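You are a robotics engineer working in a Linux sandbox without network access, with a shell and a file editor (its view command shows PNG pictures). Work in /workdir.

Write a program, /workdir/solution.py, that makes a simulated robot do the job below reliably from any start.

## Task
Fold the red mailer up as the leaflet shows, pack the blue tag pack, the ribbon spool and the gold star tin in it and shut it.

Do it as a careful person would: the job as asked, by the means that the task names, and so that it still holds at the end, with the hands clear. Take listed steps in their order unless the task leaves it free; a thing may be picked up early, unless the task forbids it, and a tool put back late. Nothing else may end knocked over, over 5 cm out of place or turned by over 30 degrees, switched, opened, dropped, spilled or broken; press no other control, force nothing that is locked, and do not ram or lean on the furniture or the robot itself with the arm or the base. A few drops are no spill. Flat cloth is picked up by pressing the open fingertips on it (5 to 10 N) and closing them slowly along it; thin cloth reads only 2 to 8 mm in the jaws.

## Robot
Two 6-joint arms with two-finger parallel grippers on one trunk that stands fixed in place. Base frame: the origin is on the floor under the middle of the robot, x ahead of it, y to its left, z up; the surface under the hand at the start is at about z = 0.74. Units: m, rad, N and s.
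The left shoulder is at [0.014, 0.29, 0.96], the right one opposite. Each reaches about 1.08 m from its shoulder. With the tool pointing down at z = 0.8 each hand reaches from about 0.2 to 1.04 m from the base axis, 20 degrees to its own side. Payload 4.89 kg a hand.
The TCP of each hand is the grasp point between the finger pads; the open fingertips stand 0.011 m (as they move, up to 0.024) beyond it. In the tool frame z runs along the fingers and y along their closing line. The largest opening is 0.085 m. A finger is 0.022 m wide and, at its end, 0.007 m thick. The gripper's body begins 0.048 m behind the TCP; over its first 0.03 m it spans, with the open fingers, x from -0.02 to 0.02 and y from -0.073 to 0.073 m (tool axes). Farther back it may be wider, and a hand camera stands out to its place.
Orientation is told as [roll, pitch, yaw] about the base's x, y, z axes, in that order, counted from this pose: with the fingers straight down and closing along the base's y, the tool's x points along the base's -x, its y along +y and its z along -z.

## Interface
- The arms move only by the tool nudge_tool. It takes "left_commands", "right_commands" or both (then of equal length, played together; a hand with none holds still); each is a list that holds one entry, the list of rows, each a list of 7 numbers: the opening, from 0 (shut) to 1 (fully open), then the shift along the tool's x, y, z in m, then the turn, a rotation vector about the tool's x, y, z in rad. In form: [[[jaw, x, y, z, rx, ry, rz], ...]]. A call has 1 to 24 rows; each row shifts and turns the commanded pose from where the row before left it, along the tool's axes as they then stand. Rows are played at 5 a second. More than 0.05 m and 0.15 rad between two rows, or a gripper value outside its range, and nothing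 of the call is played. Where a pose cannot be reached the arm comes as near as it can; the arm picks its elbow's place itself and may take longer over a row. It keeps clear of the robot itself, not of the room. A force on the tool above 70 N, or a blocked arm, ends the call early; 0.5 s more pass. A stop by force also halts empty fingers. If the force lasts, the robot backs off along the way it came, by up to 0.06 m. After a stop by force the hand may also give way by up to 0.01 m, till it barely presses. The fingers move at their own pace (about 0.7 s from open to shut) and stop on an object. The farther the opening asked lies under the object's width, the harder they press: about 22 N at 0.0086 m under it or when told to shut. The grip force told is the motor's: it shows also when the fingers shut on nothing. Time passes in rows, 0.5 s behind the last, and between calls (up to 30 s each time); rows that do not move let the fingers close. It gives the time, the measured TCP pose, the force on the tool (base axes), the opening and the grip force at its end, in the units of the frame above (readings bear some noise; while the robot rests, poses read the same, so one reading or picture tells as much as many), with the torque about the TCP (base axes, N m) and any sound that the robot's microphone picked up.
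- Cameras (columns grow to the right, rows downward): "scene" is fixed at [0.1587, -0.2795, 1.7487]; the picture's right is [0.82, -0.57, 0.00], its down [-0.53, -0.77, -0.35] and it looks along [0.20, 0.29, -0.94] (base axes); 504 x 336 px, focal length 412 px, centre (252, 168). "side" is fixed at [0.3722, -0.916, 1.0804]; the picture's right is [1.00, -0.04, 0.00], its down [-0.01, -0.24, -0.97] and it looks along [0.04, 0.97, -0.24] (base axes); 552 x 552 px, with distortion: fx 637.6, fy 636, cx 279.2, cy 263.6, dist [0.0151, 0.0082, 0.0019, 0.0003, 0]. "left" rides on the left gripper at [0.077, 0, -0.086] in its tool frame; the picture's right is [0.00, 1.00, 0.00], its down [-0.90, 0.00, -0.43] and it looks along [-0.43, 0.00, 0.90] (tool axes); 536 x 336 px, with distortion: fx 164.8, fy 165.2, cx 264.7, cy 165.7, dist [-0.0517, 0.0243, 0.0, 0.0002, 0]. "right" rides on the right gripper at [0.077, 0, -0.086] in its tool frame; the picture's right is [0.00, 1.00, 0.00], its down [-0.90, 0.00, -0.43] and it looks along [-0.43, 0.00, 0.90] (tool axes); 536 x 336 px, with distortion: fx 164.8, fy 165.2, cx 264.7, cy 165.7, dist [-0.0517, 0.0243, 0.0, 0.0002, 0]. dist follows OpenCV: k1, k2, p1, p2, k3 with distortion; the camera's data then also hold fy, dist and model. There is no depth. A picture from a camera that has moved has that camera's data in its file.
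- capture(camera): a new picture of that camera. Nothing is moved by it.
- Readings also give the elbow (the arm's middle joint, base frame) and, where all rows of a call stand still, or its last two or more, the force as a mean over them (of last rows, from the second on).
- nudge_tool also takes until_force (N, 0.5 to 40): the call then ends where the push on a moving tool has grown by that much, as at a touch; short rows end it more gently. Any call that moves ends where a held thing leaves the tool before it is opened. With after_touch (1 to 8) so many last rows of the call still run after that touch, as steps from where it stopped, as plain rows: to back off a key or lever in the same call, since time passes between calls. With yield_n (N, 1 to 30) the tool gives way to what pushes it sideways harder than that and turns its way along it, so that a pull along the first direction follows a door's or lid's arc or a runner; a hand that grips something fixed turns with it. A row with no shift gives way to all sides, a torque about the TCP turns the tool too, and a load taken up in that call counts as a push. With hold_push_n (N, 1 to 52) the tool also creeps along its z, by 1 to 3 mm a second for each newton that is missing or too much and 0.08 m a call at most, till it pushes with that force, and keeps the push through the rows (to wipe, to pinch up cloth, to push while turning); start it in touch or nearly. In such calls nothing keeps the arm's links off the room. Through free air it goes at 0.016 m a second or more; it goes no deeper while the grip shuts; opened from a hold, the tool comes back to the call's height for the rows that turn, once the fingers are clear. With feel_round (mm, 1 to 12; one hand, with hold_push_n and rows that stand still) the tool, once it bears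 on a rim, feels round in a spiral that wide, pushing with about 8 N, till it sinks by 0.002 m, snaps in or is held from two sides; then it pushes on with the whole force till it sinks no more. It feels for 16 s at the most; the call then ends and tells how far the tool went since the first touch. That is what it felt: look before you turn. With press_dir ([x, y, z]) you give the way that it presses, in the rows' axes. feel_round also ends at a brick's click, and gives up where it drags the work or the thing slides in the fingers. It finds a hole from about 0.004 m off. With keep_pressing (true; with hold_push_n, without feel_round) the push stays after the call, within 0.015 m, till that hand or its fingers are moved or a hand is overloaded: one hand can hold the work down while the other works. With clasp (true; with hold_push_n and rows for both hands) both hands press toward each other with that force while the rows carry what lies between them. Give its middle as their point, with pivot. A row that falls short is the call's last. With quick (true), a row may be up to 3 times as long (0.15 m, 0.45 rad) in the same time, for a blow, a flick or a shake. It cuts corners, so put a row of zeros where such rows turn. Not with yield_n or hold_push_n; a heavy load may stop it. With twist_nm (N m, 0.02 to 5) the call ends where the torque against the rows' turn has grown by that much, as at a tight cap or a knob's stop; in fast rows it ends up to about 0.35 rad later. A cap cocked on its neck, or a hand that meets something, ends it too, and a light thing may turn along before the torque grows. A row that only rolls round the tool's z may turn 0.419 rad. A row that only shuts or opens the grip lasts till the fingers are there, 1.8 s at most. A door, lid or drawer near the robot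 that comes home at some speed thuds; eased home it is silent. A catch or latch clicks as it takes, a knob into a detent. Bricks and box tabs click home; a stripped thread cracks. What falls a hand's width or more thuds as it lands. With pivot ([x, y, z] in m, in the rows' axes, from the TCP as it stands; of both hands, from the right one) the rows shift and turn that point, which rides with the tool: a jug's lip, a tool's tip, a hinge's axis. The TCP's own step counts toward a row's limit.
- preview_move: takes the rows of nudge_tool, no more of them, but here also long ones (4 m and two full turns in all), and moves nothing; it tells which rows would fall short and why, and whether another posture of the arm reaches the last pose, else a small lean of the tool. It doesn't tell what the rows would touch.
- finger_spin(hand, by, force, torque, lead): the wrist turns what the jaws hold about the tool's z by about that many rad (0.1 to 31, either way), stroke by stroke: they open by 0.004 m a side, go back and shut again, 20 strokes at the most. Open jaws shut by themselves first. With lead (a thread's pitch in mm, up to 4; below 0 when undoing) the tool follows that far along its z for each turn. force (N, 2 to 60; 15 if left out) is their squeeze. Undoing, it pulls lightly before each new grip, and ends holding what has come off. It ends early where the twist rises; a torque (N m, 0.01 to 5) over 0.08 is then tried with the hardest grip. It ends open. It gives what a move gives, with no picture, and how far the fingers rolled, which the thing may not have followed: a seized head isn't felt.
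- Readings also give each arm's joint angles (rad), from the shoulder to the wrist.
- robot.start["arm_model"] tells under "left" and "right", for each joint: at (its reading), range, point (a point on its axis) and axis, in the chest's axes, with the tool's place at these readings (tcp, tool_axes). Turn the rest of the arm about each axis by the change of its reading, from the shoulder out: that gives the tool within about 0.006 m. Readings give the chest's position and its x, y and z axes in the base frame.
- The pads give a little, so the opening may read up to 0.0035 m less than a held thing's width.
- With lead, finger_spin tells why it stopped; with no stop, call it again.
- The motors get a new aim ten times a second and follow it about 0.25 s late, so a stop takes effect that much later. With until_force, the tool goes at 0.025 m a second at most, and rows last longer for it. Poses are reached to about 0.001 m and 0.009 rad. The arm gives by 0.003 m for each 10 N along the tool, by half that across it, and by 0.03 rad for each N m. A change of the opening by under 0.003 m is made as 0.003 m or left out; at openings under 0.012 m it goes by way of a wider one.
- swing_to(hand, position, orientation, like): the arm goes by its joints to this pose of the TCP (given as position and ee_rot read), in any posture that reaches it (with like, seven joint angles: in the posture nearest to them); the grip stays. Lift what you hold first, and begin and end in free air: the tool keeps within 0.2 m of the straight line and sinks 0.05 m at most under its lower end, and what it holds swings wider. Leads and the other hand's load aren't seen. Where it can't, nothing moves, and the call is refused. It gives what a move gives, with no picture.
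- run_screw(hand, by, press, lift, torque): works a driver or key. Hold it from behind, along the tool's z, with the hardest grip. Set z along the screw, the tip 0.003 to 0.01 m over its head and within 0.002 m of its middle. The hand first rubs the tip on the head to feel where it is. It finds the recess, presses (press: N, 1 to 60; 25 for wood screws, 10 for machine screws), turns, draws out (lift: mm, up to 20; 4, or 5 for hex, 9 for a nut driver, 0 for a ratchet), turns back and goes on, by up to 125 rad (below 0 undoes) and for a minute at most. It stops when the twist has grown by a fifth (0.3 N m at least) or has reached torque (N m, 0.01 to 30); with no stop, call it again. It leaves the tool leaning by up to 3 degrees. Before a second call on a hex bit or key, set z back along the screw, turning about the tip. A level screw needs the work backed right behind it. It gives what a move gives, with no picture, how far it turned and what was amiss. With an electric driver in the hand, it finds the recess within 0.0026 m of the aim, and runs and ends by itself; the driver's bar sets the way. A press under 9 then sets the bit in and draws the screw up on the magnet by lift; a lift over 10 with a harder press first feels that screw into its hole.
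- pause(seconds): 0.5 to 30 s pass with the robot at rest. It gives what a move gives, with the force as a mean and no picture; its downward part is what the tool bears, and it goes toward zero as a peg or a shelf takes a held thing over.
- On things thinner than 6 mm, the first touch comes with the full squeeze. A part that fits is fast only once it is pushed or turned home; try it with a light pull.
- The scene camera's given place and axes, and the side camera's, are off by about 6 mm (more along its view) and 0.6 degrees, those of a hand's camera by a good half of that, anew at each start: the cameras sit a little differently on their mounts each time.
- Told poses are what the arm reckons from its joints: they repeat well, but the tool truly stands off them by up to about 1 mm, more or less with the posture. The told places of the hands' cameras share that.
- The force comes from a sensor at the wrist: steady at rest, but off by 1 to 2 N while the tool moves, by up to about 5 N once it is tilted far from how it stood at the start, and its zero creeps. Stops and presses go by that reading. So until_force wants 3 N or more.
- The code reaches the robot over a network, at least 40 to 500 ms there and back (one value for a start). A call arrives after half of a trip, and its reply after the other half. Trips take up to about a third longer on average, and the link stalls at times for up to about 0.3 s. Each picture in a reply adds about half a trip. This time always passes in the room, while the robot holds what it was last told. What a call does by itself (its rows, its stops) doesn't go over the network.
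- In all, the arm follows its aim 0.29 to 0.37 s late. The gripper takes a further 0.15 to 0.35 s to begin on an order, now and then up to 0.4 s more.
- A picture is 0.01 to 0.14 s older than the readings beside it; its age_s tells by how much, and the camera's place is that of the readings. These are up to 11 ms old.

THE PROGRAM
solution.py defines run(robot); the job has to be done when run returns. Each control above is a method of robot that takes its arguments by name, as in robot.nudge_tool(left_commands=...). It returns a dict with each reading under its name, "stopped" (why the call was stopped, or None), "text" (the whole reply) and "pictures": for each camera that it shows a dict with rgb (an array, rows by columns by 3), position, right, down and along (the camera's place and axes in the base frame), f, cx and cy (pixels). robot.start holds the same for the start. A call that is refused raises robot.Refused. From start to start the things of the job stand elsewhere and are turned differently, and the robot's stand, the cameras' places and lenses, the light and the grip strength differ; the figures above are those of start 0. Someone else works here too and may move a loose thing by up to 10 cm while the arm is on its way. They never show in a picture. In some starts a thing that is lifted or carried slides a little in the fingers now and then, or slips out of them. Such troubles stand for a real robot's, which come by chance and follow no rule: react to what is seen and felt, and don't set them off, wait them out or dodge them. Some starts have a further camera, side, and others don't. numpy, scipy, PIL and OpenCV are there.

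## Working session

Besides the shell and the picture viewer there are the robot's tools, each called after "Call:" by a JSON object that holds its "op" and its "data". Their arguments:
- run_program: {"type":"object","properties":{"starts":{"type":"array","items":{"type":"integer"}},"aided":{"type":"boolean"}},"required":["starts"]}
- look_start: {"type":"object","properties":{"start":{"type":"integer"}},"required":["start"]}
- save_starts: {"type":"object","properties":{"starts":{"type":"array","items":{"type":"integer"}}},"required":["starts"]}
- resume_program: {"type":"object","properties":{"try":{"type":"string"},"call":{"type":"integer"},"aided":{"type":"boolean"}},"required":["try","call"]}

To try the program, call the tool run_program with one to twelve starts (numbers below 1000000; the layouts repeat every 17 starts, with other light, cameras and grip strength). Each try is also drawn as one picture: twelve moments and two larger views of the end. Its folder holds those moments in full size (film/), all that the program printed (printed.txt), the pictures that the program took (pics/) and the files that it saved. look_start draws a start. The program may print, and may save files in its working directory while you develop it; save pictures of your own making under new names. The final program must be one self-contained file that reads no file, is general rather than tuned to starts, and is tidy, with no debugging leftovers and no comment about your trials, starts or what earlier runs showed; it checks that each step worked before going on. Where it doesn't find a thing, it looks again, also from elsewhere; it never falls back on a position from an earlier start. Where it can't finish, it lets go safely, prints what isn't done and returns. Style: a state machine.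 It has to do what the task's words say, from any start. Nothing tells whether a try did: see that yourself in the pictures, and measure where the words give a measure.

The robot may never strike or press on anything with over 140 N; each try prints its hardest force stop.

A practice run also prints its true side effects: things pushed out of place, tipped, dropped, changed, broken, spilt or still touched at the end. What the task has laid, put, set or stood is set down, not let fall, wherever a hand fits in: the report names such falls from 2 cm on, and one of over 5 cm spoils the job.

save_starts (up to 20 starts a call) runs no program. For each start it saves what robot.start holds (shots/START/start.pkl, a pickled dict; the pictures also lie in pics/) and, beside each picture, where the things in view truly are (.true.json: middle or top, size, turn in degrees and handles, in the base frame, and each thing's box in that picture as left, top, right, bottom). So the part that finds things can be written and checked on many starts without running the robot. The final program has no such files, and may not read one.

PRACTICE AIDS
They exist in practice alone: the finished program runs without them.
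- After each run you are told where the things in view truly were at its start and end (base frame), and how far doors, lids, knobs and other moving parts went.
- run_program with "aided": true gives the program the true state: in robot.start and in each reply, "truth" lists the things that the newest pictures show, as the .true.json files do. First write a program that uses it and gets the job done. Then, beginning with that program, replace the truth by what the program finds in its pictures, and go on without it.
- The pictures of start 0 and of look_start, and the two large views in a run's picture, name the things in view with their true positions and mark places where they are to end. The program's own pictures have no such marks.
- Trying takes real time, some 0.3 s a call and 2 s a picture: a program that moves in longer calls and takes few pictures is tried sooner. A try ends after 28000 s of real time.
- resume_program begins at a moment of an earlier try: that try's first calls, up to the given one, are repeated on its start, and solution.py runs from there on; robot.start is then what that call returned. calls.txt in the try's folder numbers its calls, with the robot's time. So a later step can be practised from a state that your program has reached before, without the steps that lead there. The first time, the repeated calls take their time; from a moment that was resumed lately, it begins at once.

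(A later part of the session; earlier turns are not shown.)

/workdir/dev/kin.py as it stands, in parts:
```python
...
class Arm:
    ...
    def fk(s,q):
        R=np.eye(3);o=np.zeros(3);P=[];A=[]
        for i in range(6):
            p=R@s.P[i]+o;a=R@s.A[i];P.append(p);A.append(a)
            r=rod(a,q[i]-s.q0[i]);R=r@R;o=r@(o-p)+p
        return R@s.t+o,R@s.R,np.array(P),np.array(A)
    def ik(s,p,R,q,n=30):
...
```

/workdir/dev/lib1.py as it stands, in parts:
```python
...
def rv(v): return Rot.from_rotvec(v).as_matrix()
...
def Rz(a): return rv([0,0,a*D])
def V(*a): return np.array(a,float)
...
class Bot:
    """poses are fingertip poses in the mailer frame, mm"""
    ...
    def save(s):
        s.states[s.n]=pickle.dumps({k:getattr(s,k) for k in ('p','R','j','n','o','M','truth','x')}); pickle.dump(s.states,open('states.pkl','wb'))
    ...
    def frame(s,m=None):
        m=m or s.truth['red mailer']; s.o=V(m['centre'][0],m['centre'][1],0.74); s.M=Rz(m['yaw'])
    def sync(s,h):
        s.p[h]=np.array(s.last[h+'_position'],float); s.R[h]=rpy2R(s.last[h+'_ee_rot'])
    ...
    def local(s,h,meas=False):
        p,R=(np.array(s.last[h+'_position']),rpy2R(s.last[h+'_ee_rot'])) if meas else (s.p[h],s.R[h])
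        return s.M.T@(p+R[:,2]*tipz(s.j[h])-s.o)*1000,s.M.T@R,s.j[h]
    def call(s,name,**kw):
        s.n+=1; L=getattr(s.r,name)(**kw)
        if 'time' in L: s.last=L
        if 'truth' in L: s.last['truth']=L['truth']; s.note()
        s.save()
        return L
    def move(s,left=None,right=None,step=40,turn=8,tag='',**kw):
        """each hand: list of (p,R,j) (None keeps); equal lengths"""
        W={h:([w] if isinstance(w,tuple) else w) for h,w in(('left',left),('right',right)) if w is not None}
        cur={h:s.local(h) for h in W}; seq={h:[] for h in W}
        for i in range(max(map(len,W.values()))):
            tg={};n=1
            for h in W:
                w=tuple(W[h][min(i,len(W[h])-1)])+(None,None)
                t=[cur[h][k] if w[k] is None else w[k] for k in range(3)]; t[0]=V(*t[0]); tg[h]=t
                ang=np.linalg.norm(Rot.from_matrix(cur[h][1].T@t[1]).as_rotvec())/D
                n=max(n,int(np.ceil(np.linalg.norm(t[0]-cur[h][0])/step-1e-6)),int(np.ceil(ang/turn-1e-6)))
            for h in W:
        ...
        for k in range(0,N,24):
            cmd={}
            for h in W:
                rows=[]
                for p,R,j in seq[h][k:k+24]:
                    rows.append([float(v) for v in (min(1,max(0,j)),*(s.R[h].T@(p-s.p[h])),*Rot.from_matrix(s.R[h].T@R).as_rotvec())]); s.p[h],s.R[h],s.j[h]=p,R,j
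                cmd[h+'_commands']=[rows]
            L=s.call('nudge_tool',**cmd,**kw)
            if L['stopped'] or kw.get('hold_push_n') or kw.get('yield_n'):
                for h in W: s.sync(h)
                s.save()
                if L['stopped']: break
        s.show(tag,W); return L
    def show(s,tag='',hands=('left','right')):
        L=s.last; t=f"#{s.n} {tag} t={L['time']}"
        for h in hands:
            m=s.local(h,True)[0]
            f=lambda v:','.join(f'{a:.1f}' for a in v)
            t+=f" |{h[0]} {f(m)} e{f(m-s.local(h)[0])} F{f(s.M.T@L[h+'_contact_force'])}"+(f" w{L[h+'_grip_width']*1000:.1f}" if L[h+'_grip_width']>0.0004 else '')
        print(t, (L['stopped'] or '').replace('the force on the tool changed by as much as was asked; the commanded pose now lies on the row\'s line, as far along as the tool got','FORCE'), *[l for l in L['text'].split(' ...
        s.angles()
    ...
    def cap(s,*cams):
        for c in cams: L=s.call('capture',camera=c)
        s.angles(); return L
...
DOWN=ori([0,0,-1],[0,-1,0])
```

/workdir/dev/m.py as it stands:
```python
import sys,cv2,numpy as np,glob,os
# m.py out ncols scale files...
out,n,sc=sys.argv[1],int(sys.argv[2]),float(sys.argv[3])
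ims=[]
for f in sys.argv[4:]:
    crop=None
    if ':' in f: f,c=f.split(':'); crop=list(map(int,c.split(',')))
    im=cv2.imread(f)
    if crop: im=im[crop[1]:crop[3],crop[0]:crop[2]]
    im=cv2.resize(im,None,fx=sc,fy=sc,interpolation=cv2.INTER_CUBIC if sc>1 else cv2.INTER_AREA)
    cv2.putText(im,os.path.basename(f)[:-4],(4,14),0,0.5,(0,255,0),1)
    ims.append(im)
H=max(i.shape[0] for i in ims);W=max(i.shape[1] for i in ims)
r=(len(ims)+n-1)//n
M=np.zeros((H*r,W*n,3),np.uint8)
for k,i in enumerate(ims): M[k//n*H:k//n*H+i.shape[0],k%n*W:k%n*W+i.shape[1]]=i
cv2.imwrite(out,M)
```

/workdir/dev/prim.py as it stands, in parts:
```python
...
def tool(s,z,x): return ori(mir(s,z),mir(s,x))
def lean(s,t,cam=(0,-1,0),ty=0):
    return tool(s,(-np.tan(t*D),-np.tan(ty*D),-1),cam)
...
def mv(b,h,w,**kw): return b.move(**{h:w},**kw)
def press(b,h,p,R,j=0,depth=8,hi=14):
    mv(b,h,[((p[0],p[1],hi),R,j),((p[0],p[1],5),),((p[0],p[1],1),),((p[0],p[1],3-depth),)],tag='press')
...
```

View /workdir/tmp/a.png

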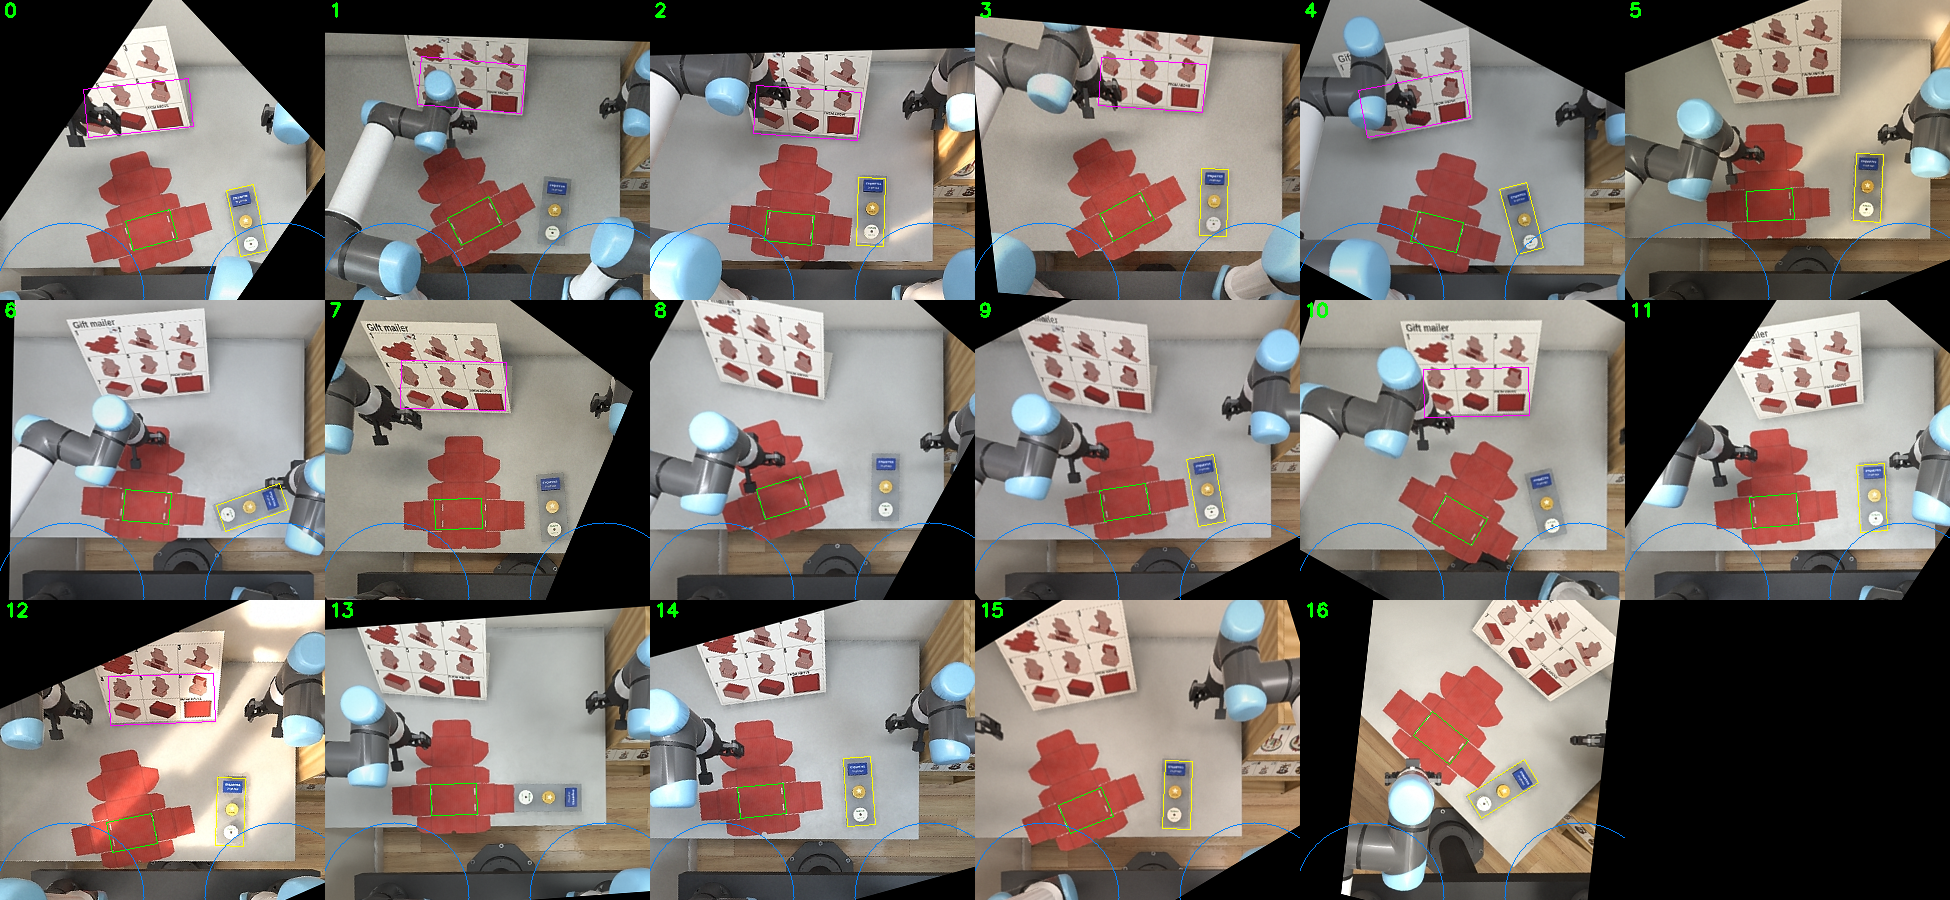

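```bash
cd /workdir; python3 - <<'EOF'
s=open('dev/lib1.py').read()
s=s.replace("""            if L['stopped'] or kw.get""","""            short=[l for l in L['text'].split('\\n') if 'out of reach' in l]
            if short: print('SHORT',short[0][:260]); [s.sync(h) for h in W]; s.save(); break
            if L['stopped'] or kw.get""")
open('dev/lib1.py','w').write(s)
EOF
cat > dev/e11.py <<'EOF'
def run(robot):
    b=Bot(robot); b.cap('side')
    import io,contextlib
    def quiet(f,*a,**k):
        with contextlib.redirect_stdout(io.StringIO()): return f(*a,**k)
    P=(215,200)
    quiet(b.move,left=((-60,60,200),),right=((*P,60),DOWN,0))
    for name,Rf,T in (('y',lambda t:lean(1,t),(0,5,10,20,30,40,50)),('x',lambda t:lean(1,t,cam=(-1,0,0.001)) if t else tool(1,(0,0,-1),(-1,0,0)),(0,10,25,45,60))):
        for t in T:
            quiet(b.move,right=[((*P,25),),((*P,25),Rf(t)),((*P,12),)],turn=8)
            quiet(b.move,right=((*P,-5),),step=3,until_force=3)
            z=b.local('right')[0][2]
            quiet(b.move,right=((*P,z-1.5),)); z1=b.local('right',True)[0][2]; f1=b.last['right_contact_force'][2]
            quiet(b.move,right=((*P,z-9),)); m=b.local('right',True)[0]; f2=b.M.T@b.last['right_contact_force']
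            print(name,t,'z %.1f F %.1f | z %.1f F %.1f Fx %.1f dx %.1f'%(z1,f1,m[2],f2[2],f2[0],m[0]-P[0]))
    quiet(b.move,right=[((*P,60),),((*P,60),DOWN)])
    b.cap('side'); b.frame()
    # inner face on the right edge region of the lid wing is not used; use front wall
    X=28; HB=lean(-1,0,ty=-18)
    RY=tool(1,(0,np.tan(10*D),-1),(1,0,0)); j=0.3
    b.move(left=((X,10,100),HB,0),right=[((250,-100,120),),((X,-150,60),RY,j)])
    press(b,'left',(X,10),HB,depth=13)
    y0=-134+12.7
    b.move(right=((X,y0-7,8),)); b.move(right=((X,y0-7,-3),),step=3,until_force=3,tag='table')
    z=b.local('right')[0][2]
    for d in (-2,2,4,6,8,10):
        b.move(right=[((X,y0+d,z-0.7),)]*3,tag=str(d))
    b.cap('side')
EOF
cat dev/lib1.py dev/prim.py dev/e11.py > solution.py
```

```text
(no output)
```

Call:
{"op": "run_program", "data": {"starts": [7], "aided": true}}

```text
start 7: the program ran to its end; ended at 90 s after 64 calls; force stops 0; side effects: none; picture: runs/018_start7/film.png
truly, at the start (base frame, m): red mailer middle [0.394, 0.166, 0.741], turned -89.0 degrees; blue tag pack middle [0.52, -0.183, 0.756], turned -85.0 degrees; red mailer inside top [0.398, 0.166, 0.743], turned -89.0 degrees; ribbon spool middle [0.341, -0.2, 0.756], turned -85.0 degrees; gold star tin middle [0.43, -0.191, 0.756], turned -85.0 degrees; red mailer left lid wing middle [0.588, 0.278, 0.741], turned to 0.0 degrees (shut 90.0, open 0.0); red mailer tuck flap middle [0.682, 0.17, 0.741], turned to -0.0 degrees (shut 90.0, open 0.0); red mailer lid middle [0.589, 0.169, 0.741], turned to -0.0 degrees (shut 90.0, open 0.0); red mailer left back ear middle [0.49, 0.285, 0.741], turned to 0.0 degrees (shut 90.0, open 0.0); red mailer back wall middle [0.493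, 0.168, 0.741], turned to -0.0 degrees (shut 90.0, open 0.0); mailer leaflet middle [0.909, 0.187, 0.873], turned -91.0 degrees; red mailer right lid wing middle [0.59, 0.059, 0.741], turned to 0.0 degrees (shut 90.0, open 0.0); red mailer right back ear middle [0.493, 0.05, 0.741], turned to 0.0 degrees (shut 90.0, open 0.0); red mailer left outer wall middle [0.393, 0.296, 0.741], turned to 0.0 degrees (shut 90.0, open 0.0); red mailer left wall top middle [0.392, 0.336, 0.741], turned to 0.0 degrees (shut 90.0, open 0.0); red mailer left inner wall middle [0.392, 0.375, 0.741], turned to 0.0 degrees (shut 90.0, open 0.0)
truly, at the end (base frame, m): red mailer middle [0.394, 0.166, 0.741], turned -89.0 degrees; blue tag pack middle [0.52, -0.183, 0.756], turned -85.0 degrees; red mailer inside top [0.398, 0.166, 0.743], turned -89.0 degrees; ribbon spool middle [0.341, -0.2, 0.756], turned -85.0 degrees; gold star tin middle [0.43, -0.191, 0.756], turned -85.0 degrees; red mailer right front ear middle [0.299, 0.047, 0.741], turned to -0.0 degrees (shut 90.0, open 0.0); red mailer front wall middle [0.297, 0.165, 0.741], turned to 0.0 degrees (shut 90.0, open 0.0); red mailer back wall middle [0.493, 0.168, 0.741], turned to -0.0 degrees (shut 90.0, open 0.0); red mailer right outer wall middle [0.396, 0.036, 0.741], turned to 0.0 degrees (shut 90.0, open 0.0); red mailer right back ear middle [0.493, 0.05, 0.741], turned to 0.0 degrees (shut 90.0, open 0.0); red mailer right wall top middle [0.397, -0.004, 0.741], turned to 0.0 degrees (shut 90.0, open 0.0); red mailer left outer wall middle [0.393, 0.296, 0.741], turned to 0.0 degrees (shut 90.0, open 0.0); red mailer left back ear middle [0.49, 0.285, 0.741], turned to 0.0 degrees (shut 90.0, open 0.0); red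 mailer left front ear middle [0.296, 0.283, 0.741], turned to -0.0 degrees (shut 90.0, open 0.0); red mailer right inner wall middle [0.397, -0.043, 0.741], turned to 0.0 degrees (shut 90.0, open 0.0); red mailer lid middle [0.589, 0.169, 0.741], turned to -0.0 degrees (shut 90.0, open 0.0)
truly, parts that move: red mailer left lid wing turns from 90 (shut) to 0 (open) degrees: 0 at the start, 0 to 0 on the way, 0 at the end; red mailer tuck flap turns from 90 (shut) to 0 (open) degrees: -0 at the start, -0 to -0 on the way, -0 at the end; red mailer lid turns from 90 (shut) to 0 (open) degrees: -0 at the start, -0 to -0 on the way, -0 at the end; red mailer left back ear turns from 90 (shut) to 0 (open) degrees: 0 at the start, 0 to 0 on the way, 0 at the end; red mailer back wall turns from 90 (shut) to 0 (open) degrees: -0 at the start, -0 to -0 on the way, -0 at the end; red mailer right lid wing turns from 90 (shut) to 0 (open) degrees: 0 at the start, 0 to 0 on the way, 0 at the end; red mailer right back ear turns from 90 (shut) to 0 (open) degrees: 0 at the start, 0 to 0 on the way, 0 at the end; red mailer left outer wall turns from 90 (shut) to 0 (open) degrees: 0 at the start, 0 to 0 on the way, 0 at the end
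0.9 Fx 2.1 dx 0.0
y 20 z 1.0 F 4.5 | z 0.9 F 20.6 Fx -0.7 dx -0.5
y 30 z 1.6 F 4.5 | z 1.5 F 21.5 Fx 1.0 dx 0.1
y 40 z 2.4 F 4.9 | z 2.4 F 22.4 Fx 1.0 dx -0.1
y 50 z 4.0 F 2.8 | z 4.0 F 23.4 Fx -0.3 dx -0.1
x 0 z -0.3 F 3.4 | z -0.4 F 21.0 Fx 3.0 dx 0.1
x 10 z 1.5 F 5.0 | z 1.3 F 20.9 Fx 1.5 dx -0.2
x 25 z 4.2 F 2.5 | z 4.2 F 21.5 Fx 1.1 dx 0.1
x 45 z 7.4 F 3.2 | z 7.4 F 22.6 Fx 0.5 dx 0.3
x 60 z 9.4 F 2.9 | z 9.3 F 23.8 Fx 1.1 dx 0.4
>> 
SHORT right hand out of reach, approached as far as the arm can: row 19 (row 19: the arm would meet the other arm; short by 0.02 m and 0.14 rad)
#53  t=74.7 |l 28.4,10.0,100.2 e0.0,0.0,0.0 F-0.7,0.3,0.1 |r 67.0,-141.6,71.7 e0.0,0.0,0.0 F-0.1,0.0,0.4 w24.1  >> 
SHORT left hand out of reach, approached as far as the arm can: row 2 (row 2: the arm would meet the other arm; short by 0.024 m and 0.0 rad)
#54 press t=75.8 |l 28.2,10.0,66.3 e0.0,0.0,0.0 F-0.4,0.2,0.7  >> 
SHORT right hand out of reach, approached as far as the arm can: row 1 (row 1: the arm would meet the other arm; short by 0.038 m and 0.0 rad)
#55  t=76.7 |r 67.0,-141.7,71.8 e0.0,0.0,0.0 F-0.0,-0.2,0.0 w24.1  >> 
#57 table t=84.0 |r 67.1,-141.6,70.7 e39.1,-13.3,73.7 F0.1,-0.0,0.4 w24.1  >> 
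SHORT right hand out of reach, approached as far as the arm can: row 1 (row 1: the arm would meet the other arm; short by 0.005 m and 0.0 rad)
#58 -2 t=85.0 |r 67.1,-141.6,70.7 e0.0,0.0,0.0 F-0.4,-0.6,0.3 w24.1  >> 
SHORT right hand out of reach, approached as far as the arm can: row 1 (row 1: the arm would meet the other arm; short by 0.029 m and 0.0 rad)
#59 2 t=85.9 |r 67.1,-141.6,70.7 e0.0,0.0,0.0 F-0.6,-0.1,0.5 w24.1  >> 
SHORT right hand out of reach, approached as far as the arm can: row 1 (row 1: the arm would meet the other arm; short by 0.029 m and 0.0 rad)
#60 4 t=86.9 |r 67.1,-141.6,70.7 e0.0,0.0,0.0 F-0.1,-0.5,0.4 w24.1  >> 
SHORT right hand out of reach, approached as far as the arm can: row 1 (row 1: the arm would meet the other arm; short by 0.029 m and 0.0 rad)
#61 6 t=87.8 |r 67.1,-141.6,70.7 e0.0,0.0,0.0 F-0.3,-0.3,0.5 w24.1  >> 
SHORT right hand out of reach, approached as far as the arm can: row 1 (row 1: the arm would meet the other arm; short by 0.03 m and 0.0 rad)
#62 8 t=88.7 |r 67.1,-141.6,70.7 e0.0,0.0,0.0 F-0.0,-0.3,0.6 w24.1  >> 
SHORT right hand out of reach, approached as far as the arm can: row 1 (row 1: the arm would meet the other arm; short by 0.03 m and 0.0 rad)
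#63 10 t=89.7 |r 67.1,-141.6,70.7 e0.0,0.0,0.0 F-0.5,-0.1,0.2 w24.1  >> 
>>
```

```bash
cd /workdir
cat >> dev/kin.py <<'EOF'
    def caps(s,q,j=0):
        t,R,P,A=s.fk(q); z=R[:,2];x=R[:,0];y=R[:,1]
        S,E,W1,W2=P[1],P[2],P[3],P[4]; C=t-0.242*z; a=S-P[0]; a[2]=0; a/=np.linalg.norm(a)
        u=E+0.131*a-S;u/=np.linalg.norm(u); f=W1-E;f/=np.linalg.norm(f); w=C-W2;w/=np.linalg.norm(w); Z=np.array([0,0,1.])
        hw=0.045+0.011*j
        return {'sh':(P[0]-.25*Z,P[0]+.02*Z,.06),'uh':(S-.1*a,S+.02*a,.06),'ua':(S,S+.4*u,.05),'eh':(E+.02*a,E+.14*a,.055),'fa':(E+.01*f,E+.39*f,.038),
         'w1':(W1-.02*a,W1+.12*a,.04),'w2':(W2-.01*w,W2+.11*w,.04),'w3':(C-.02*z,C+.13*z,.04),'lk':(t-.062*z-hw*y,t-.062*z+hw*y,.02),
         'fa1':(t-.062*z-hw*y,t+.015*z-.045*j*y,.012),'fa2':(t-.062*z+hw*y,t+.015*z+.045*j*y,.012),'cam':(t-.1*z-.04*x,t-.1*z+.082*x,.02)}
def segd(a,b,c,d):
    """all pairs distances between segments a-b (n) and c-d (m)"""
    u=(b-a)[:,None];v=(d-c)[None];w=a[:,None]-c[None]
    A=(u*u).sum(-1);B=(u*v).sum(-1);C=(v*v).sum(-1);Dd=(u*w).sum(-1);E=(v*w).sum(-1)
    s=np.clip((B*E-C*Dd)/np.maximum(A*C-B*B,1e-12),0,1);t=np.clip((B*s+E)/C,0,1);s=np.clip((B*t-Dd)/A,0,1)
    return np.linalg.norm(w+s[...,None]*u-t[...,None]*v,axis=-1)
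def gap(c1,c2,k1=None,k2=None):
    k1=k1 or list(c1);k2=k2 or list(c2); f=lambda c,k,i:np.array([c[n][i] for n in k])
    d=segd(f(c1,k1,0),f(c1,k1,1),f(c2,k2,0),f(c2,k2,1))-f(c1,k1,2)[:,None]-f(c2,k2,2)[None]
    i,j=np.unravel_index(d.argmin(),d.shape); return d[i,j]*1000,k1[i]+'-'+k2[j]
def selfgap(c): return min(gap(c,c,['w1','w2','w3','lk','cam'],['sh','uh','ua']),gap(c,c,['fa'],['sh','uh']),gap(c,c,['lk','cam'],['fa','w1']))
EOF
cat > tmp/t.py <<'EOF'
import sys; sys.path.insert(0,'dev')
from kin import *; exec(open('dev/lib1.py').read()); exec(open('dev/prim.py').read())
def setup(n):
    st=pickle.load(open(f'shots/{n}/start.pkl','rb')); return {h:Arm(st,h) for h in('left','right')}
A=setup(9); print(selfgap(A['left'].caps(np.array([-0.014,0.164,2.784,3.067,0.869,0.183]))))
A=setup(7)
S=pickle.load(open('runs/018_start7/states.pkl','rb'))
for n in (53,54,55,63):
    d=pickle.loads(S[n]); c={}
    for h in A:
        q,e=A[h].ik(d['p'][h],d['R'][h],A[h].q0,200); c[h]=A[h].caps(q,d['j'][h])
    print(n,gap(c['left'],c['right']))
for run,st,ns in(('016_start9',9,(3,9,27)),('015_start14',14,(6,7))):
  A=setup(st);S=pickle.load(open(f'runs/{run}/states.pkl','rb'))
  for n in ns:
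    d=pickle.loads(S[n]); c={}
    for h in A:
        q,e=A[h].ik(d['p'][h],d['R'][h],A[h].q0,200); c[h]=A[h].caps(q,d['j'][h])
    print(run,n,gap(c['left'],c['right']),selfgap(c['left']),selfgap(c['right']))
EOF
python3 tmp/t.py; head -3 runs/018_start7/printed.txt;  python3 dev/m.py tmp/a.png 2 0.9 runs/018_start7/film/10_*.png runs/018_start7/pics/*64_side.png
```

```text
(np.float64(37.68587401962971), 'w2-ua')
53 (np.float64(-8.930447360497002), 'w2-w2')
54 (np.float64(-1.3264038212446039), 'w2-w3')
55 (np.float64(-1.6774549347655099), 'w2-w3')
63 (np.float64(-1.5796703777460759), 'w2-w3')
016_start9 3 (np.float64(86.10448272908278), 'cam-fa1') (np.float64(91.93639146147508), 'cam-w1') (np.float64(89.93475199318316), 'cam-w1')
016_start9 9 (np.float64(40.87837712526821), 'lk-lk') (np.float64(91.93639146147508), 'cam-w1') (np.float64(91.70711858994432), 'cam-w1')
016_start9 27 (np.float64(27.934672723855613), 'lk-lk') (np.float64(91.24296190649144), 'cam-w1') (np.float64(94.72575570765507), 'cam-w1')
015_start14 6 (np.float64(31.34531910494001), 'cam-cam') (np.float64(88.72736885130675), 'cam-w1') (np.float64(86.70230585882905), 'cam-w1')
015_start14 7 (np.float64(36.7336730951016), 'lk-lk') (np.float64(88.72736885130675), 'cam-w1') (np.float64(87.17515981638593), 'cam-w1')
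>>  @0,0,1 y-89
y 0 z -0.4 F 3.0 | z -0.5 F 21.0 Fx 3.1 dx -0.3
y 5 z -0.2 F 2.6 | z -0.3 F 21.3 Fx 2.5 dx -0.1[ WARN:0@0.019] global loadsave.cpp:275 findDecoder imread_('runs/018_start7/pics/*64_side.png'): can't open/read file: check file path/integrity
Traceback (most recent call last):
  File "/workdir/dev/m.py", line 10, in <module>
    im=cv2.resize(im,None,fx=sc,fy=sc,interpolation=cv2.INTER_CUBIC if sc>1 else cv2.INTER_AREA)
cv2.error: OpenCV(4.12.0) /io/opencv/modules/imgproc/src/resize.cpp:4208: error: (-215:Assertion failed) !ssize.empty() in function 'resize'
```

View /workdir/tmp/a.png

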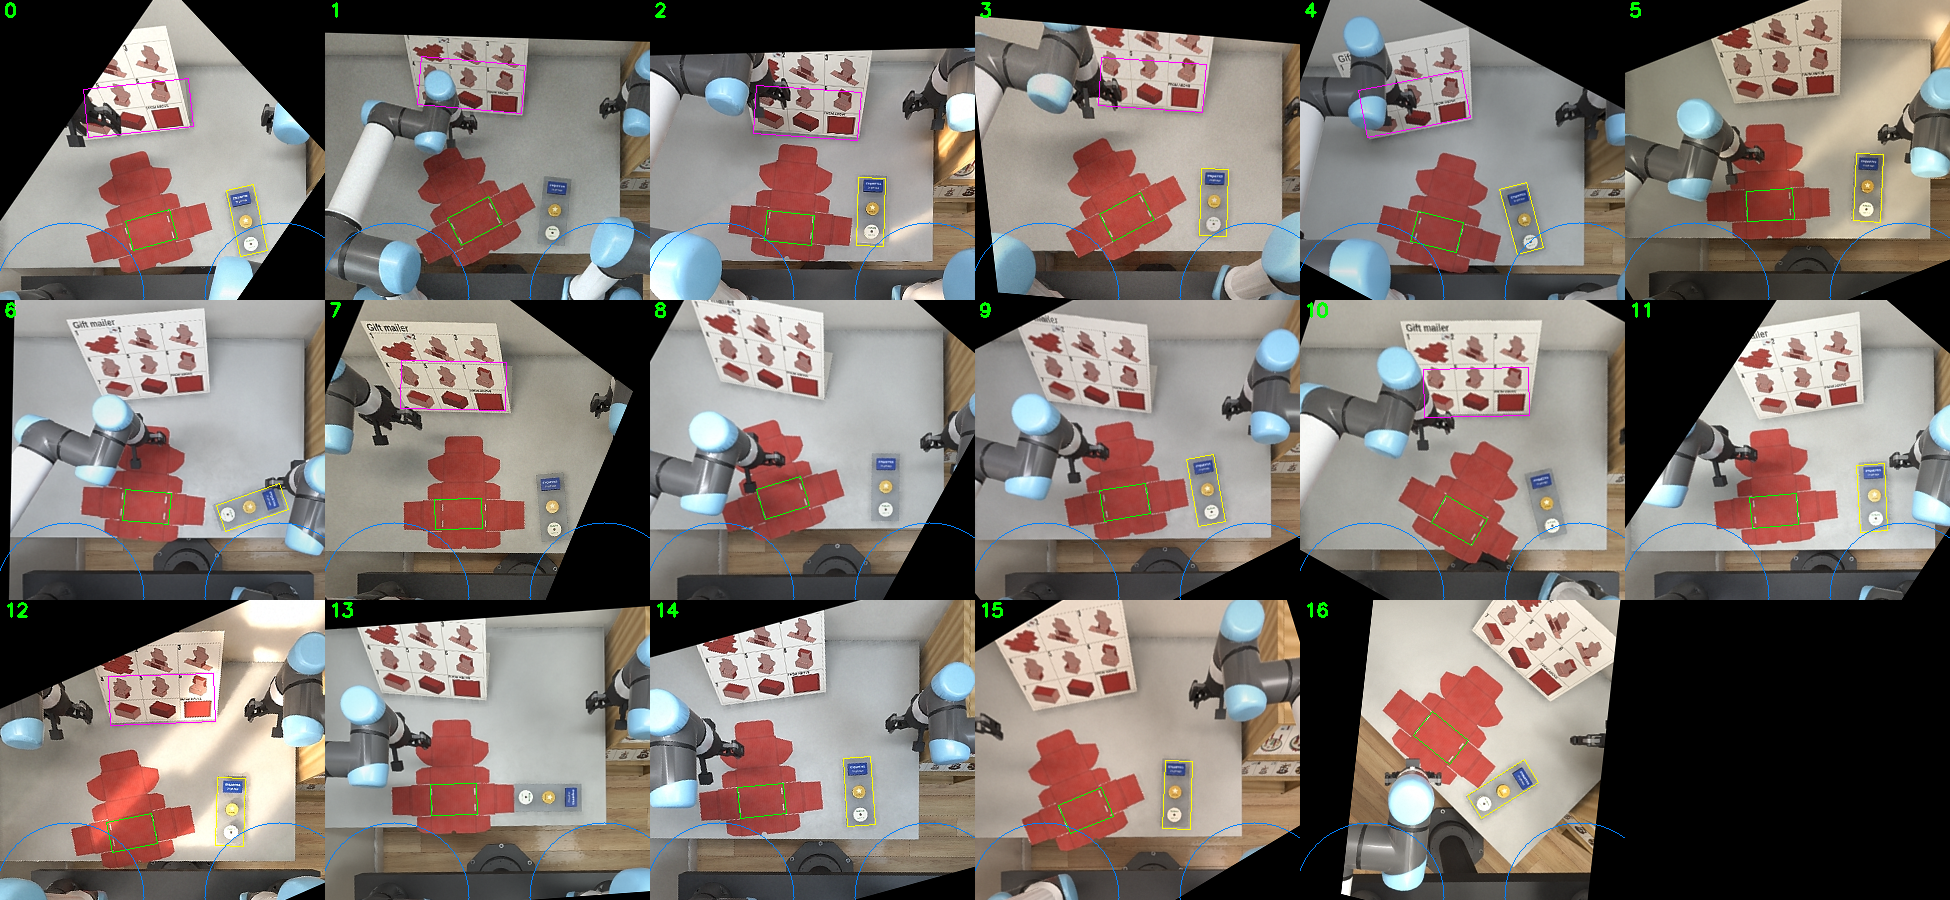

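```bash
cd /workdir; cat > dev/mock.py <<'EOF'
import sys,os,json,glob,io,contextlib; sys.path.insert(0,'/workdir/dev')
from kin import *
R0=np.diag([-1.,1.,-1.])
class Mock:
    class Refused(Exception): pass
    mock=True
    def __init__(s,n):
        st=pickle.load(open(f'/workdir/shots/{n}/start.pkl','rb')); s.A={h:Arm(st,h) for h in('left','right')}
        s.q={h:a.q0.copy() for h,a in s.A.items()}; s.p={h:np.array(st[h+'_position']) for h in s.A}
        s.R={h:Rot.from_euler('xyz',st[h+'_ee_rot']).as_matrix()@R0 for h in s.A}; s.j={h:1 for h in s.A}
        d={}
        for f in glob.glob(f'/workdir/shots/{n}/pics/*.true.json'):
            for t in json.load(open(f))['things']: d[t['name']]=t
        s.truth=list(d.values()); st['truth']=s.truth; s.start=st; s.n=0; s.t=0; s.log=[]; s.tag=''
    def read(s):
        L={'time':round(s.t,1),'stopped':None,'text':'','truth':s.truth}
        for h in s.A:
            L.update({h+'_position':s.p[h],h+'_ee_rot':Rot.from_matrix(s.R[h]@R0).as_euler('xyz'),h+'_contact_force':np.zeros(3),h+'_torque':np.zeros(3),h+'_grip_width':s.j[h]*0.085,h+'_grasp_force':0,h+'_joint angles':np.insert(s.q[h],2,0)})
        return L
    def nudge_tool(s,left_commands=None,right_commands=None,**kw):
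        s.n+=1; C={h:c[0] for h,c in(('left',left_commands),('right',right_commands)) if c}; w={}
        for k in range(len(next(iter(C.values())))):
            s.t+=0.2
            for h,rows in C.items():
                r=np.array(rows[k]); assert np.linalg.norm(r[1:4])<=0.0501 and np.linalg.norm(r[4:])<=(0.42 if np.abs(r[4:6]).max()<1e-3 else 0.1501),(s.n,r)
                s.p[h]=s.p[h]+s.R[h]@r[1:4]; s.R[h]=s.R[h]@Rot.from_rotvec(r[4:]).as_matrix(); s.j[h]=r[0]
                s.q[h],e=s.A[h].ik(s.p[h],s.R[h],s.q[h])
                if e>0.002: w['reach '+h]=min(w.get('reach '+h,(0,)),(-e*1000,'q='+str(np.round(s.q[h],1))))
                if abs(np.sin(s.q[h][4]))<0.25: w['sing '+h]=(abs(np.sin(s.q[h][4]))*100,'')
            c={h:s.A[h].caps(s.q[h],s.j[h]) for h in s.A}
            g=gap(c['left'],c['right'])
            if g[0]<15: w['arms']=min(w.get('arms',(99,)),g)
            for h in C:
                g=selfgap(c[h])
                if g[0]<48: w['self '+h]=min(w.get('self '+h,(99,)),g)
                g=min(((min(c[h][k][0][2],c[h][k][1][2])-c[h][k][2]-0.74)*1000,k) for k in('fa','w1','w2','w3','cam'))
                if g[0]<30: w['low '+h]=min(w.get('low '+h,(99,)),g)
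        if w: s.log.append(f"#{s.n}{s.tag} "+'; '.join(f'{k} {v[0]:.0f} {v[1]}' for k,v in w.items()))
        s.t+=0.7; return s.read()
    def capture(s,camera): s.n+=1; return {'stopped':None,'text':'','truth':s.truth,'pictures':{}}
    def pause(s,seconds): s.n+=1; s.t+=seconds; return s.read()
if __name__=='__main__':
    os.makedirs('/tmp/mock',exist_ok=True); os.chdir('/tmp/mock'); G={}; exec(open('/workdir/solution.py').read(),G)
    for n in (map(int,sys.argv[1:]) if len(sys.argv)>1 else range(17)):
        m=Mock(n)
        with contextlib.redirect_stdout(io.StringIO()): G['run'](m)
        print(n,f'calls {m.n} t {m.t:.0f}',' | '.join(m.log[:6]),f'(+{len(m.log)-6})' if len(m.log)>6 else '')
EOF
sed -i 's/        cur={h:s.local(h) for h in W}; seq/        if hasattr(s.r,"mock"): s.r.tag=tag\n        cur={h:s.local(h) for h in W}; seq/' dev/lib1.py
cat > dev/e11.py <<'EOF'
def run(robot):
    b=Bot(robot); b.cap('side')
    X=28; HB=lean(-1,0,ty=25)
    RY=tool(1,(0,np.tan(10*D),-1),(1,0,0)); j=0.3
    b.move(left=((X,10,100),HB,0),right=[((250,-100,150),),((X,-150,60),RY,j)])
    press(b,'left',(X,10),HB,depth=13)
    y0=-134+12.7
    b.move(right=((X,y0-7,8),)); b.move(right=((X,y0-7,-3),),step=3,until_force=3,tag='table')
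    z=b.local('right')[0][2]
    for d in (-2,2,4,6,8,10,12):
        b.move(right=[((X,y0+d,z-0.7),)]*3,tag=str(d))
    b.show()
    b.move(right=[((X,y0-8,z-0.7),),((X,y0-8,z+5),)]); b.cap('side'); b.frame()
    if not hasattr(robot,'mock'):
        out=[]
        rng=np.random.default_rng(0); b.move(left=((X,10,150),DOWN),right=((250,-100,150),))
        for k in range(50):
            a=rng.uniform(-1.3,0.5); P=V(0.06+0.15*np.cos(a),0.42+0.15*np.sin(a),rng.uniform(0.76,0.9)); RR=Rz(rng.uniform(-100,100))@R0; RR=rv([*rng.uniform(-0.6,0.6,2),0])@RR
            h='left';L=b.call('preview_move',left_commands=[[[0,*(b.R[h].T@(P-b.p[h])),*Rot.from_matrix(b.R[h].T@RR).as_rotvec()]]])
            out.append((b.p[h],b.R[h],P,RR,L['text'],b.last['left_joint angles']))
        pickle.dump(out,open('pv.pkl','wb'))
EOF
cat dev/lib1.py dev/prim.py dev/e11.py > solution.py; time python3 dev/mock.py
```

```text
0 calls 14 t 20  
1 calls 15 t 21  
2 calls 14 t 20  
3 calls 15 t 21  
4 calls 14 t 20  
5 calls 14 t 20  
6 calls 14 t 19  
7 calls 15 t 21  
8 calls 14 t 20  
9 calls 14 t 20  
10 calls 14 t 20  
11 calls 14 t 20  
12 calls 15 t 21  
13 calls 14 t 20  
14 calls 14 t 20  
15 calls 14 t 20  
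16 calls 14 t 19 #3press arms -43 fa-w3 | #4 arms -25 fa-w3 | #5table arms -3 fa-w3 | #6-2 arms 3 fa-w3 | #72 arms 2 fa-w3 | #84 arms 1 fa-w3 (+5)
real	0m1.734s
user	0m1.787s
sys	0m0.096s
```

Call:
{"op": "run_program", "data": {"starts": [7], "aided": true}}

```text
start 7: the program ran to its end; ended at 22 s after 15 calls; force stops 0; side effects: gift mailer is still touched; picture: runs/019_start7/film.png
truly, at the start (base frame, m): red mailer middle [0.394, 0.166, 0.741], turned -89.0 degrees; blue tag pack middle [0.52, -0.183, 0.756], turned -85.0 degrees; red mailer inside top [0.398, 0.166, 0.743], turned -89.0 degrees; ribbon spool middle [0.341, -0.2, 0.756], turned -85.0 degrees; gold star tin middle [0.43, -0.191, 0.756], turned -85.0 degrees; red mailer left lid wing middle [0.588, 0.278, 0.741], turned to 0.0 degrees (shut 90.0, open 0.0); red mailer tuck flap middle [0.682, 0.17, 0.741], turned to -0.0 degrees (shut 90.0, open 0.0); red mailer lid middle [0.589, 0.169, 0.741], turned to -0.0 degrees (shut 90.0, open 0.0); red mailer left back ear middle [0.49, 0.285, 0.741], turned to 0.0 degrees (shut 90.0, open 0.0); red mailer back wall middle [0.493, 0.168, 0.741], turned to -0.0 degrees (shut 90.0, open 0.0); mailer leaflet middle [0.909, 0.187, 0.873], turned -91.0 degrees; red mailer right lid wing middle [0.59, 0.059, 0.741], turned to 0.0 degrees (shut 90.0, open 0.0); red mailer right back ear middle [0.493, 0.05, 0.741], turned to 0.0 degrees (shut 90.0, open 0.0); red mailer left outer wall middle [0.393, 0.296, 0.741], turned to 0.0 degrees (shut 90.0, open 0.0); red mailer left wall top middle [0.392, 0.336, 0.741], turned to 0.0 degrees (shut 90.0, open 0.0); red mailer left inner wall middle [0.392, 0.375, 0.741],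 turned to 0.0 degrees (shut 90.0, open 0.0)
truly, at the end (base frame, m): red mailer middle [0.404, 0.166, 0.741], turned -89.0 degrees; blue tag pack middle [0.52, -0.183, 0.756], turned -85.0 degrees; red mailer inside top [0.408, 0.167, 0.743], turned -89.0 degrees; ribbon spool middle [0.341, -0.2, 0.756], turned -85.0 degrees; gold star tin middle [0.43, -0.191, 0.756], turned -85.0 degrees; red mailer front wall middle [0.307, 0.165, 0.742], turned to 0.0 degrees (shut 90.0, open 0.0); red mailer back wall middle [0.502, 0.168, 0.741], turned to -0.0 degrees (shut 90.0, open 0.0); red mailer right outer wall middle [0.406, 0.036, 0.742], turned to 0.0 degrees (shut 90.0, open 0.0); red mailer right front ear middle [0.31, 0.047, 0.742], turned to 0.0 degrees (shut 90.0, open 0.0); red mailer right back ear middle [0.503, 0.05, 0.742], turned to 0.0 degrees (shut 90.0, open 0.0); red mailer right wall top middle [0.407, -0.003, 0.742], turned to 0.0 degrees (shut 90.0, open 0.0); red mailer left front ear middle [0.306, 0.283, 0.742], turned to 0.0 degrees (shut 90.0, open 0.0); red mailer left outer wall middle [0.402, 0.296, 0.741], turned to -0.0 degrees (shut 90.0, open 0.0); red mailer left back ear middle [0.499, 0.286, 0.742], turned to 0.0 degrees (shut 90.0, open 0.0); red mailer right inner wall middle [0.408, -0.043, 0.742], turned to 0.0 degrees (shut 90.0, open 0.0); red mailer lid middle [0.599, 0.17, 0.741], turned to 0.0 degrees (shut 90.0, open 0.0)
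truly, parts that move: red mailer left lid wing turns from 90 (shut) to 0 (open) degrees: 0 at the start, 0 to 0 on the way, 0 at the end; red mailer tuck flap turns from 90 (shut) to 0 (open) degrees: -0 at the start, -0 to -0 on the way, -0 at the end; red mailer lid turns from 90 (shut) to 0 (open) degrees: -0 at the start, -0 to -0 on the way, 0 at the end; red mailer left back ear turns from 90 (shut) to 0 (open) degrees: 0 at the start, 0 to 0 on the way, 0 at the end; red mailer back wall turns from 90 (shut) to 0 (open) degrees: -0 at the start, -0 to -0 on the way, -0 at the end; red mailer right lid wing turns from 90 (shut) to 0 (open) degrees: 0 at the start, 0 to 0 on the way, 0 at the end; red mailer right back ear turns from 90 (shut) to 0 (open) degrees: 0 at the start, 0 to 0 on the way, 0 at the end; red mailer left outer wall turns from 90 (shut) to 0 (open) degrees: 0 at the start, 0 to 0 on the way, -0 at the end
>>  @0,0,1 y-89
#3  t=7.2 |l 27.8,9.9,99.7 e-0.2,-0.1,-0.3 F0.2,0.1,-0.1 |r 27.4,-150.6,60.6 e-0.6,-0.6,0.6 F-0.0,-0.5,0.3 w25.6  >> 
#4 press t=9.2 |l 28.3,10.5,6.6 e0.3,0.5,16.6 F-3.4,-10.1,54.0  >> 
#5  t=10.4 |r 27.5,-129.2,9.0 e-0.5,-0.9,1.0 F0.1,-0.7,0.4 w25.6  >> 
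#6 table t=11.9 |r 27.7,-128.6,2.6 e0.0,0.0,0.0 F-0.6,-0.2,0.4 w25.6 stopped in row 4 (right hand): FORCE >>  @0,1,1 y-89
#7 -2 t=13.2 |r 27.3,-123.7,2.5 e-0.7,-0.4,0.6 F-0.6,-2.1,2.8 w26.0  >> 
#8 2 t=14.6 |r 27.7,-120.2,2.6 e-0.3,-0.9,0.7 F-0.2,-2.5,3.1 w26.0  >> 
#9 4 t=15.9 |r 27.5,-119.0,2.7 e-0.5,-1.7,0.8 F0.5,-4.3,3.5 w26.4  >>  @0,2,1 y-89
#10 6 t=17.2 |r 27.6,-116.9,2.6 e-0.4,-1.6,0.7 F0.1,-5.8,3.0 w26.4  >>  @0,4,1 y-89
#11 8 t=18.6 |r 27.8,-114.6,2.5 e-0.2,-1.3,0.6 F-0.5,-4.7,3.6 w26.4  >>  @0,6,1 y-89
#12 10 t=19.9 |r 27.6,-112.7,2.5 e-0.4,-1.4,0.6 F0.1,-5.3,3.8 w26.4  >>  @0,8,1 y-89
#13 12 t=21.2 |r 27.9,-110.5,2.5 e-0.1,-1.2,0.6 F-1.2,-5.7,4.0 w26.4  >>  @0,10,1 y-89
#13  t=21.2 |l 28.4,12.1,7.4 e0.4,2.1,17.4 F0.1,1.2,3.5 |r 27.9,-110.5,2.5 e-0.1,-1.2,0.6 F-1.2,-5.7,4.0 w26.4  >> 
#14  t=22.3 |r 27.6,-129.7,7.7 e-0.4,-0.4,0.1 F-0.4,0.0,0.2 w25.6  >> 
>>
```

```bash
cd /workdir
sed -i 's/if hasattr(s.r,"mock")/if type(s.r).__name__=="Mock"/' dev/lib1.py
cat >> dev/prim.py <<'EOF'
def hold(b,h,p,R,j=0,F=30,hi=16,z=3):
    mv(b,h,[((p[0],p[1],z+hi),R,j),((p[0],p[1],z+4),)])
    d=b.local(h)[1].T@V(0,0,-1)
    mv(b,h,[((p[0],p[1],z+4),)]*4,hold_push_n=F,keep_pressing=True,press_dir=[float(v) for v in d],tag='hold')
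EOF
python3 - <<'EOF'
s=open('dev/e11.py').read()
s=s.replace("press(b,'left',(X,10),HB,depth=13)","hold(b,'left',(X,10),HB)").replace("not hasattr(robot,'mock')","type(robot).__name__!='Mock'")
s=s.replace("(-2,2,4,6,8,10,12)","(-2,2,4,6,8,10)").replace("    b.show()\n","    b.show()\n    b.move(right=[((X,y0-8,z-0.7),)]); L=72.4-6\n    b.move(right=[((X,y0,z-0.7),),((X,y0+6,z-0.7),)]+[((X,-61.5+12.7-L*np.cos(a*D),z+L*np.sin(a*D)),) for a in (0,1,2.5,4.5,7,10)],tag='10')\n    b.move(right=[((X,-61.5+12.7-L*np.cos(a*D),z+L*np.sin(a*D)),) for a in range(15,71,5)],tag='70'); b.show()\n").replace("[((X,y0-8,z-0.7),),((X,y0-8,z+5),)]","[((X,y0-8,90),)]")
open('dev/e11.py','w').write(s)
EOF
cat dev/lib1.py dev/prim.py dev/e11.py > solution.py; python3 dev/mock.py 7
```

```text
7 calls 18 t 27 #1670 arms -13 cam-lk 
```

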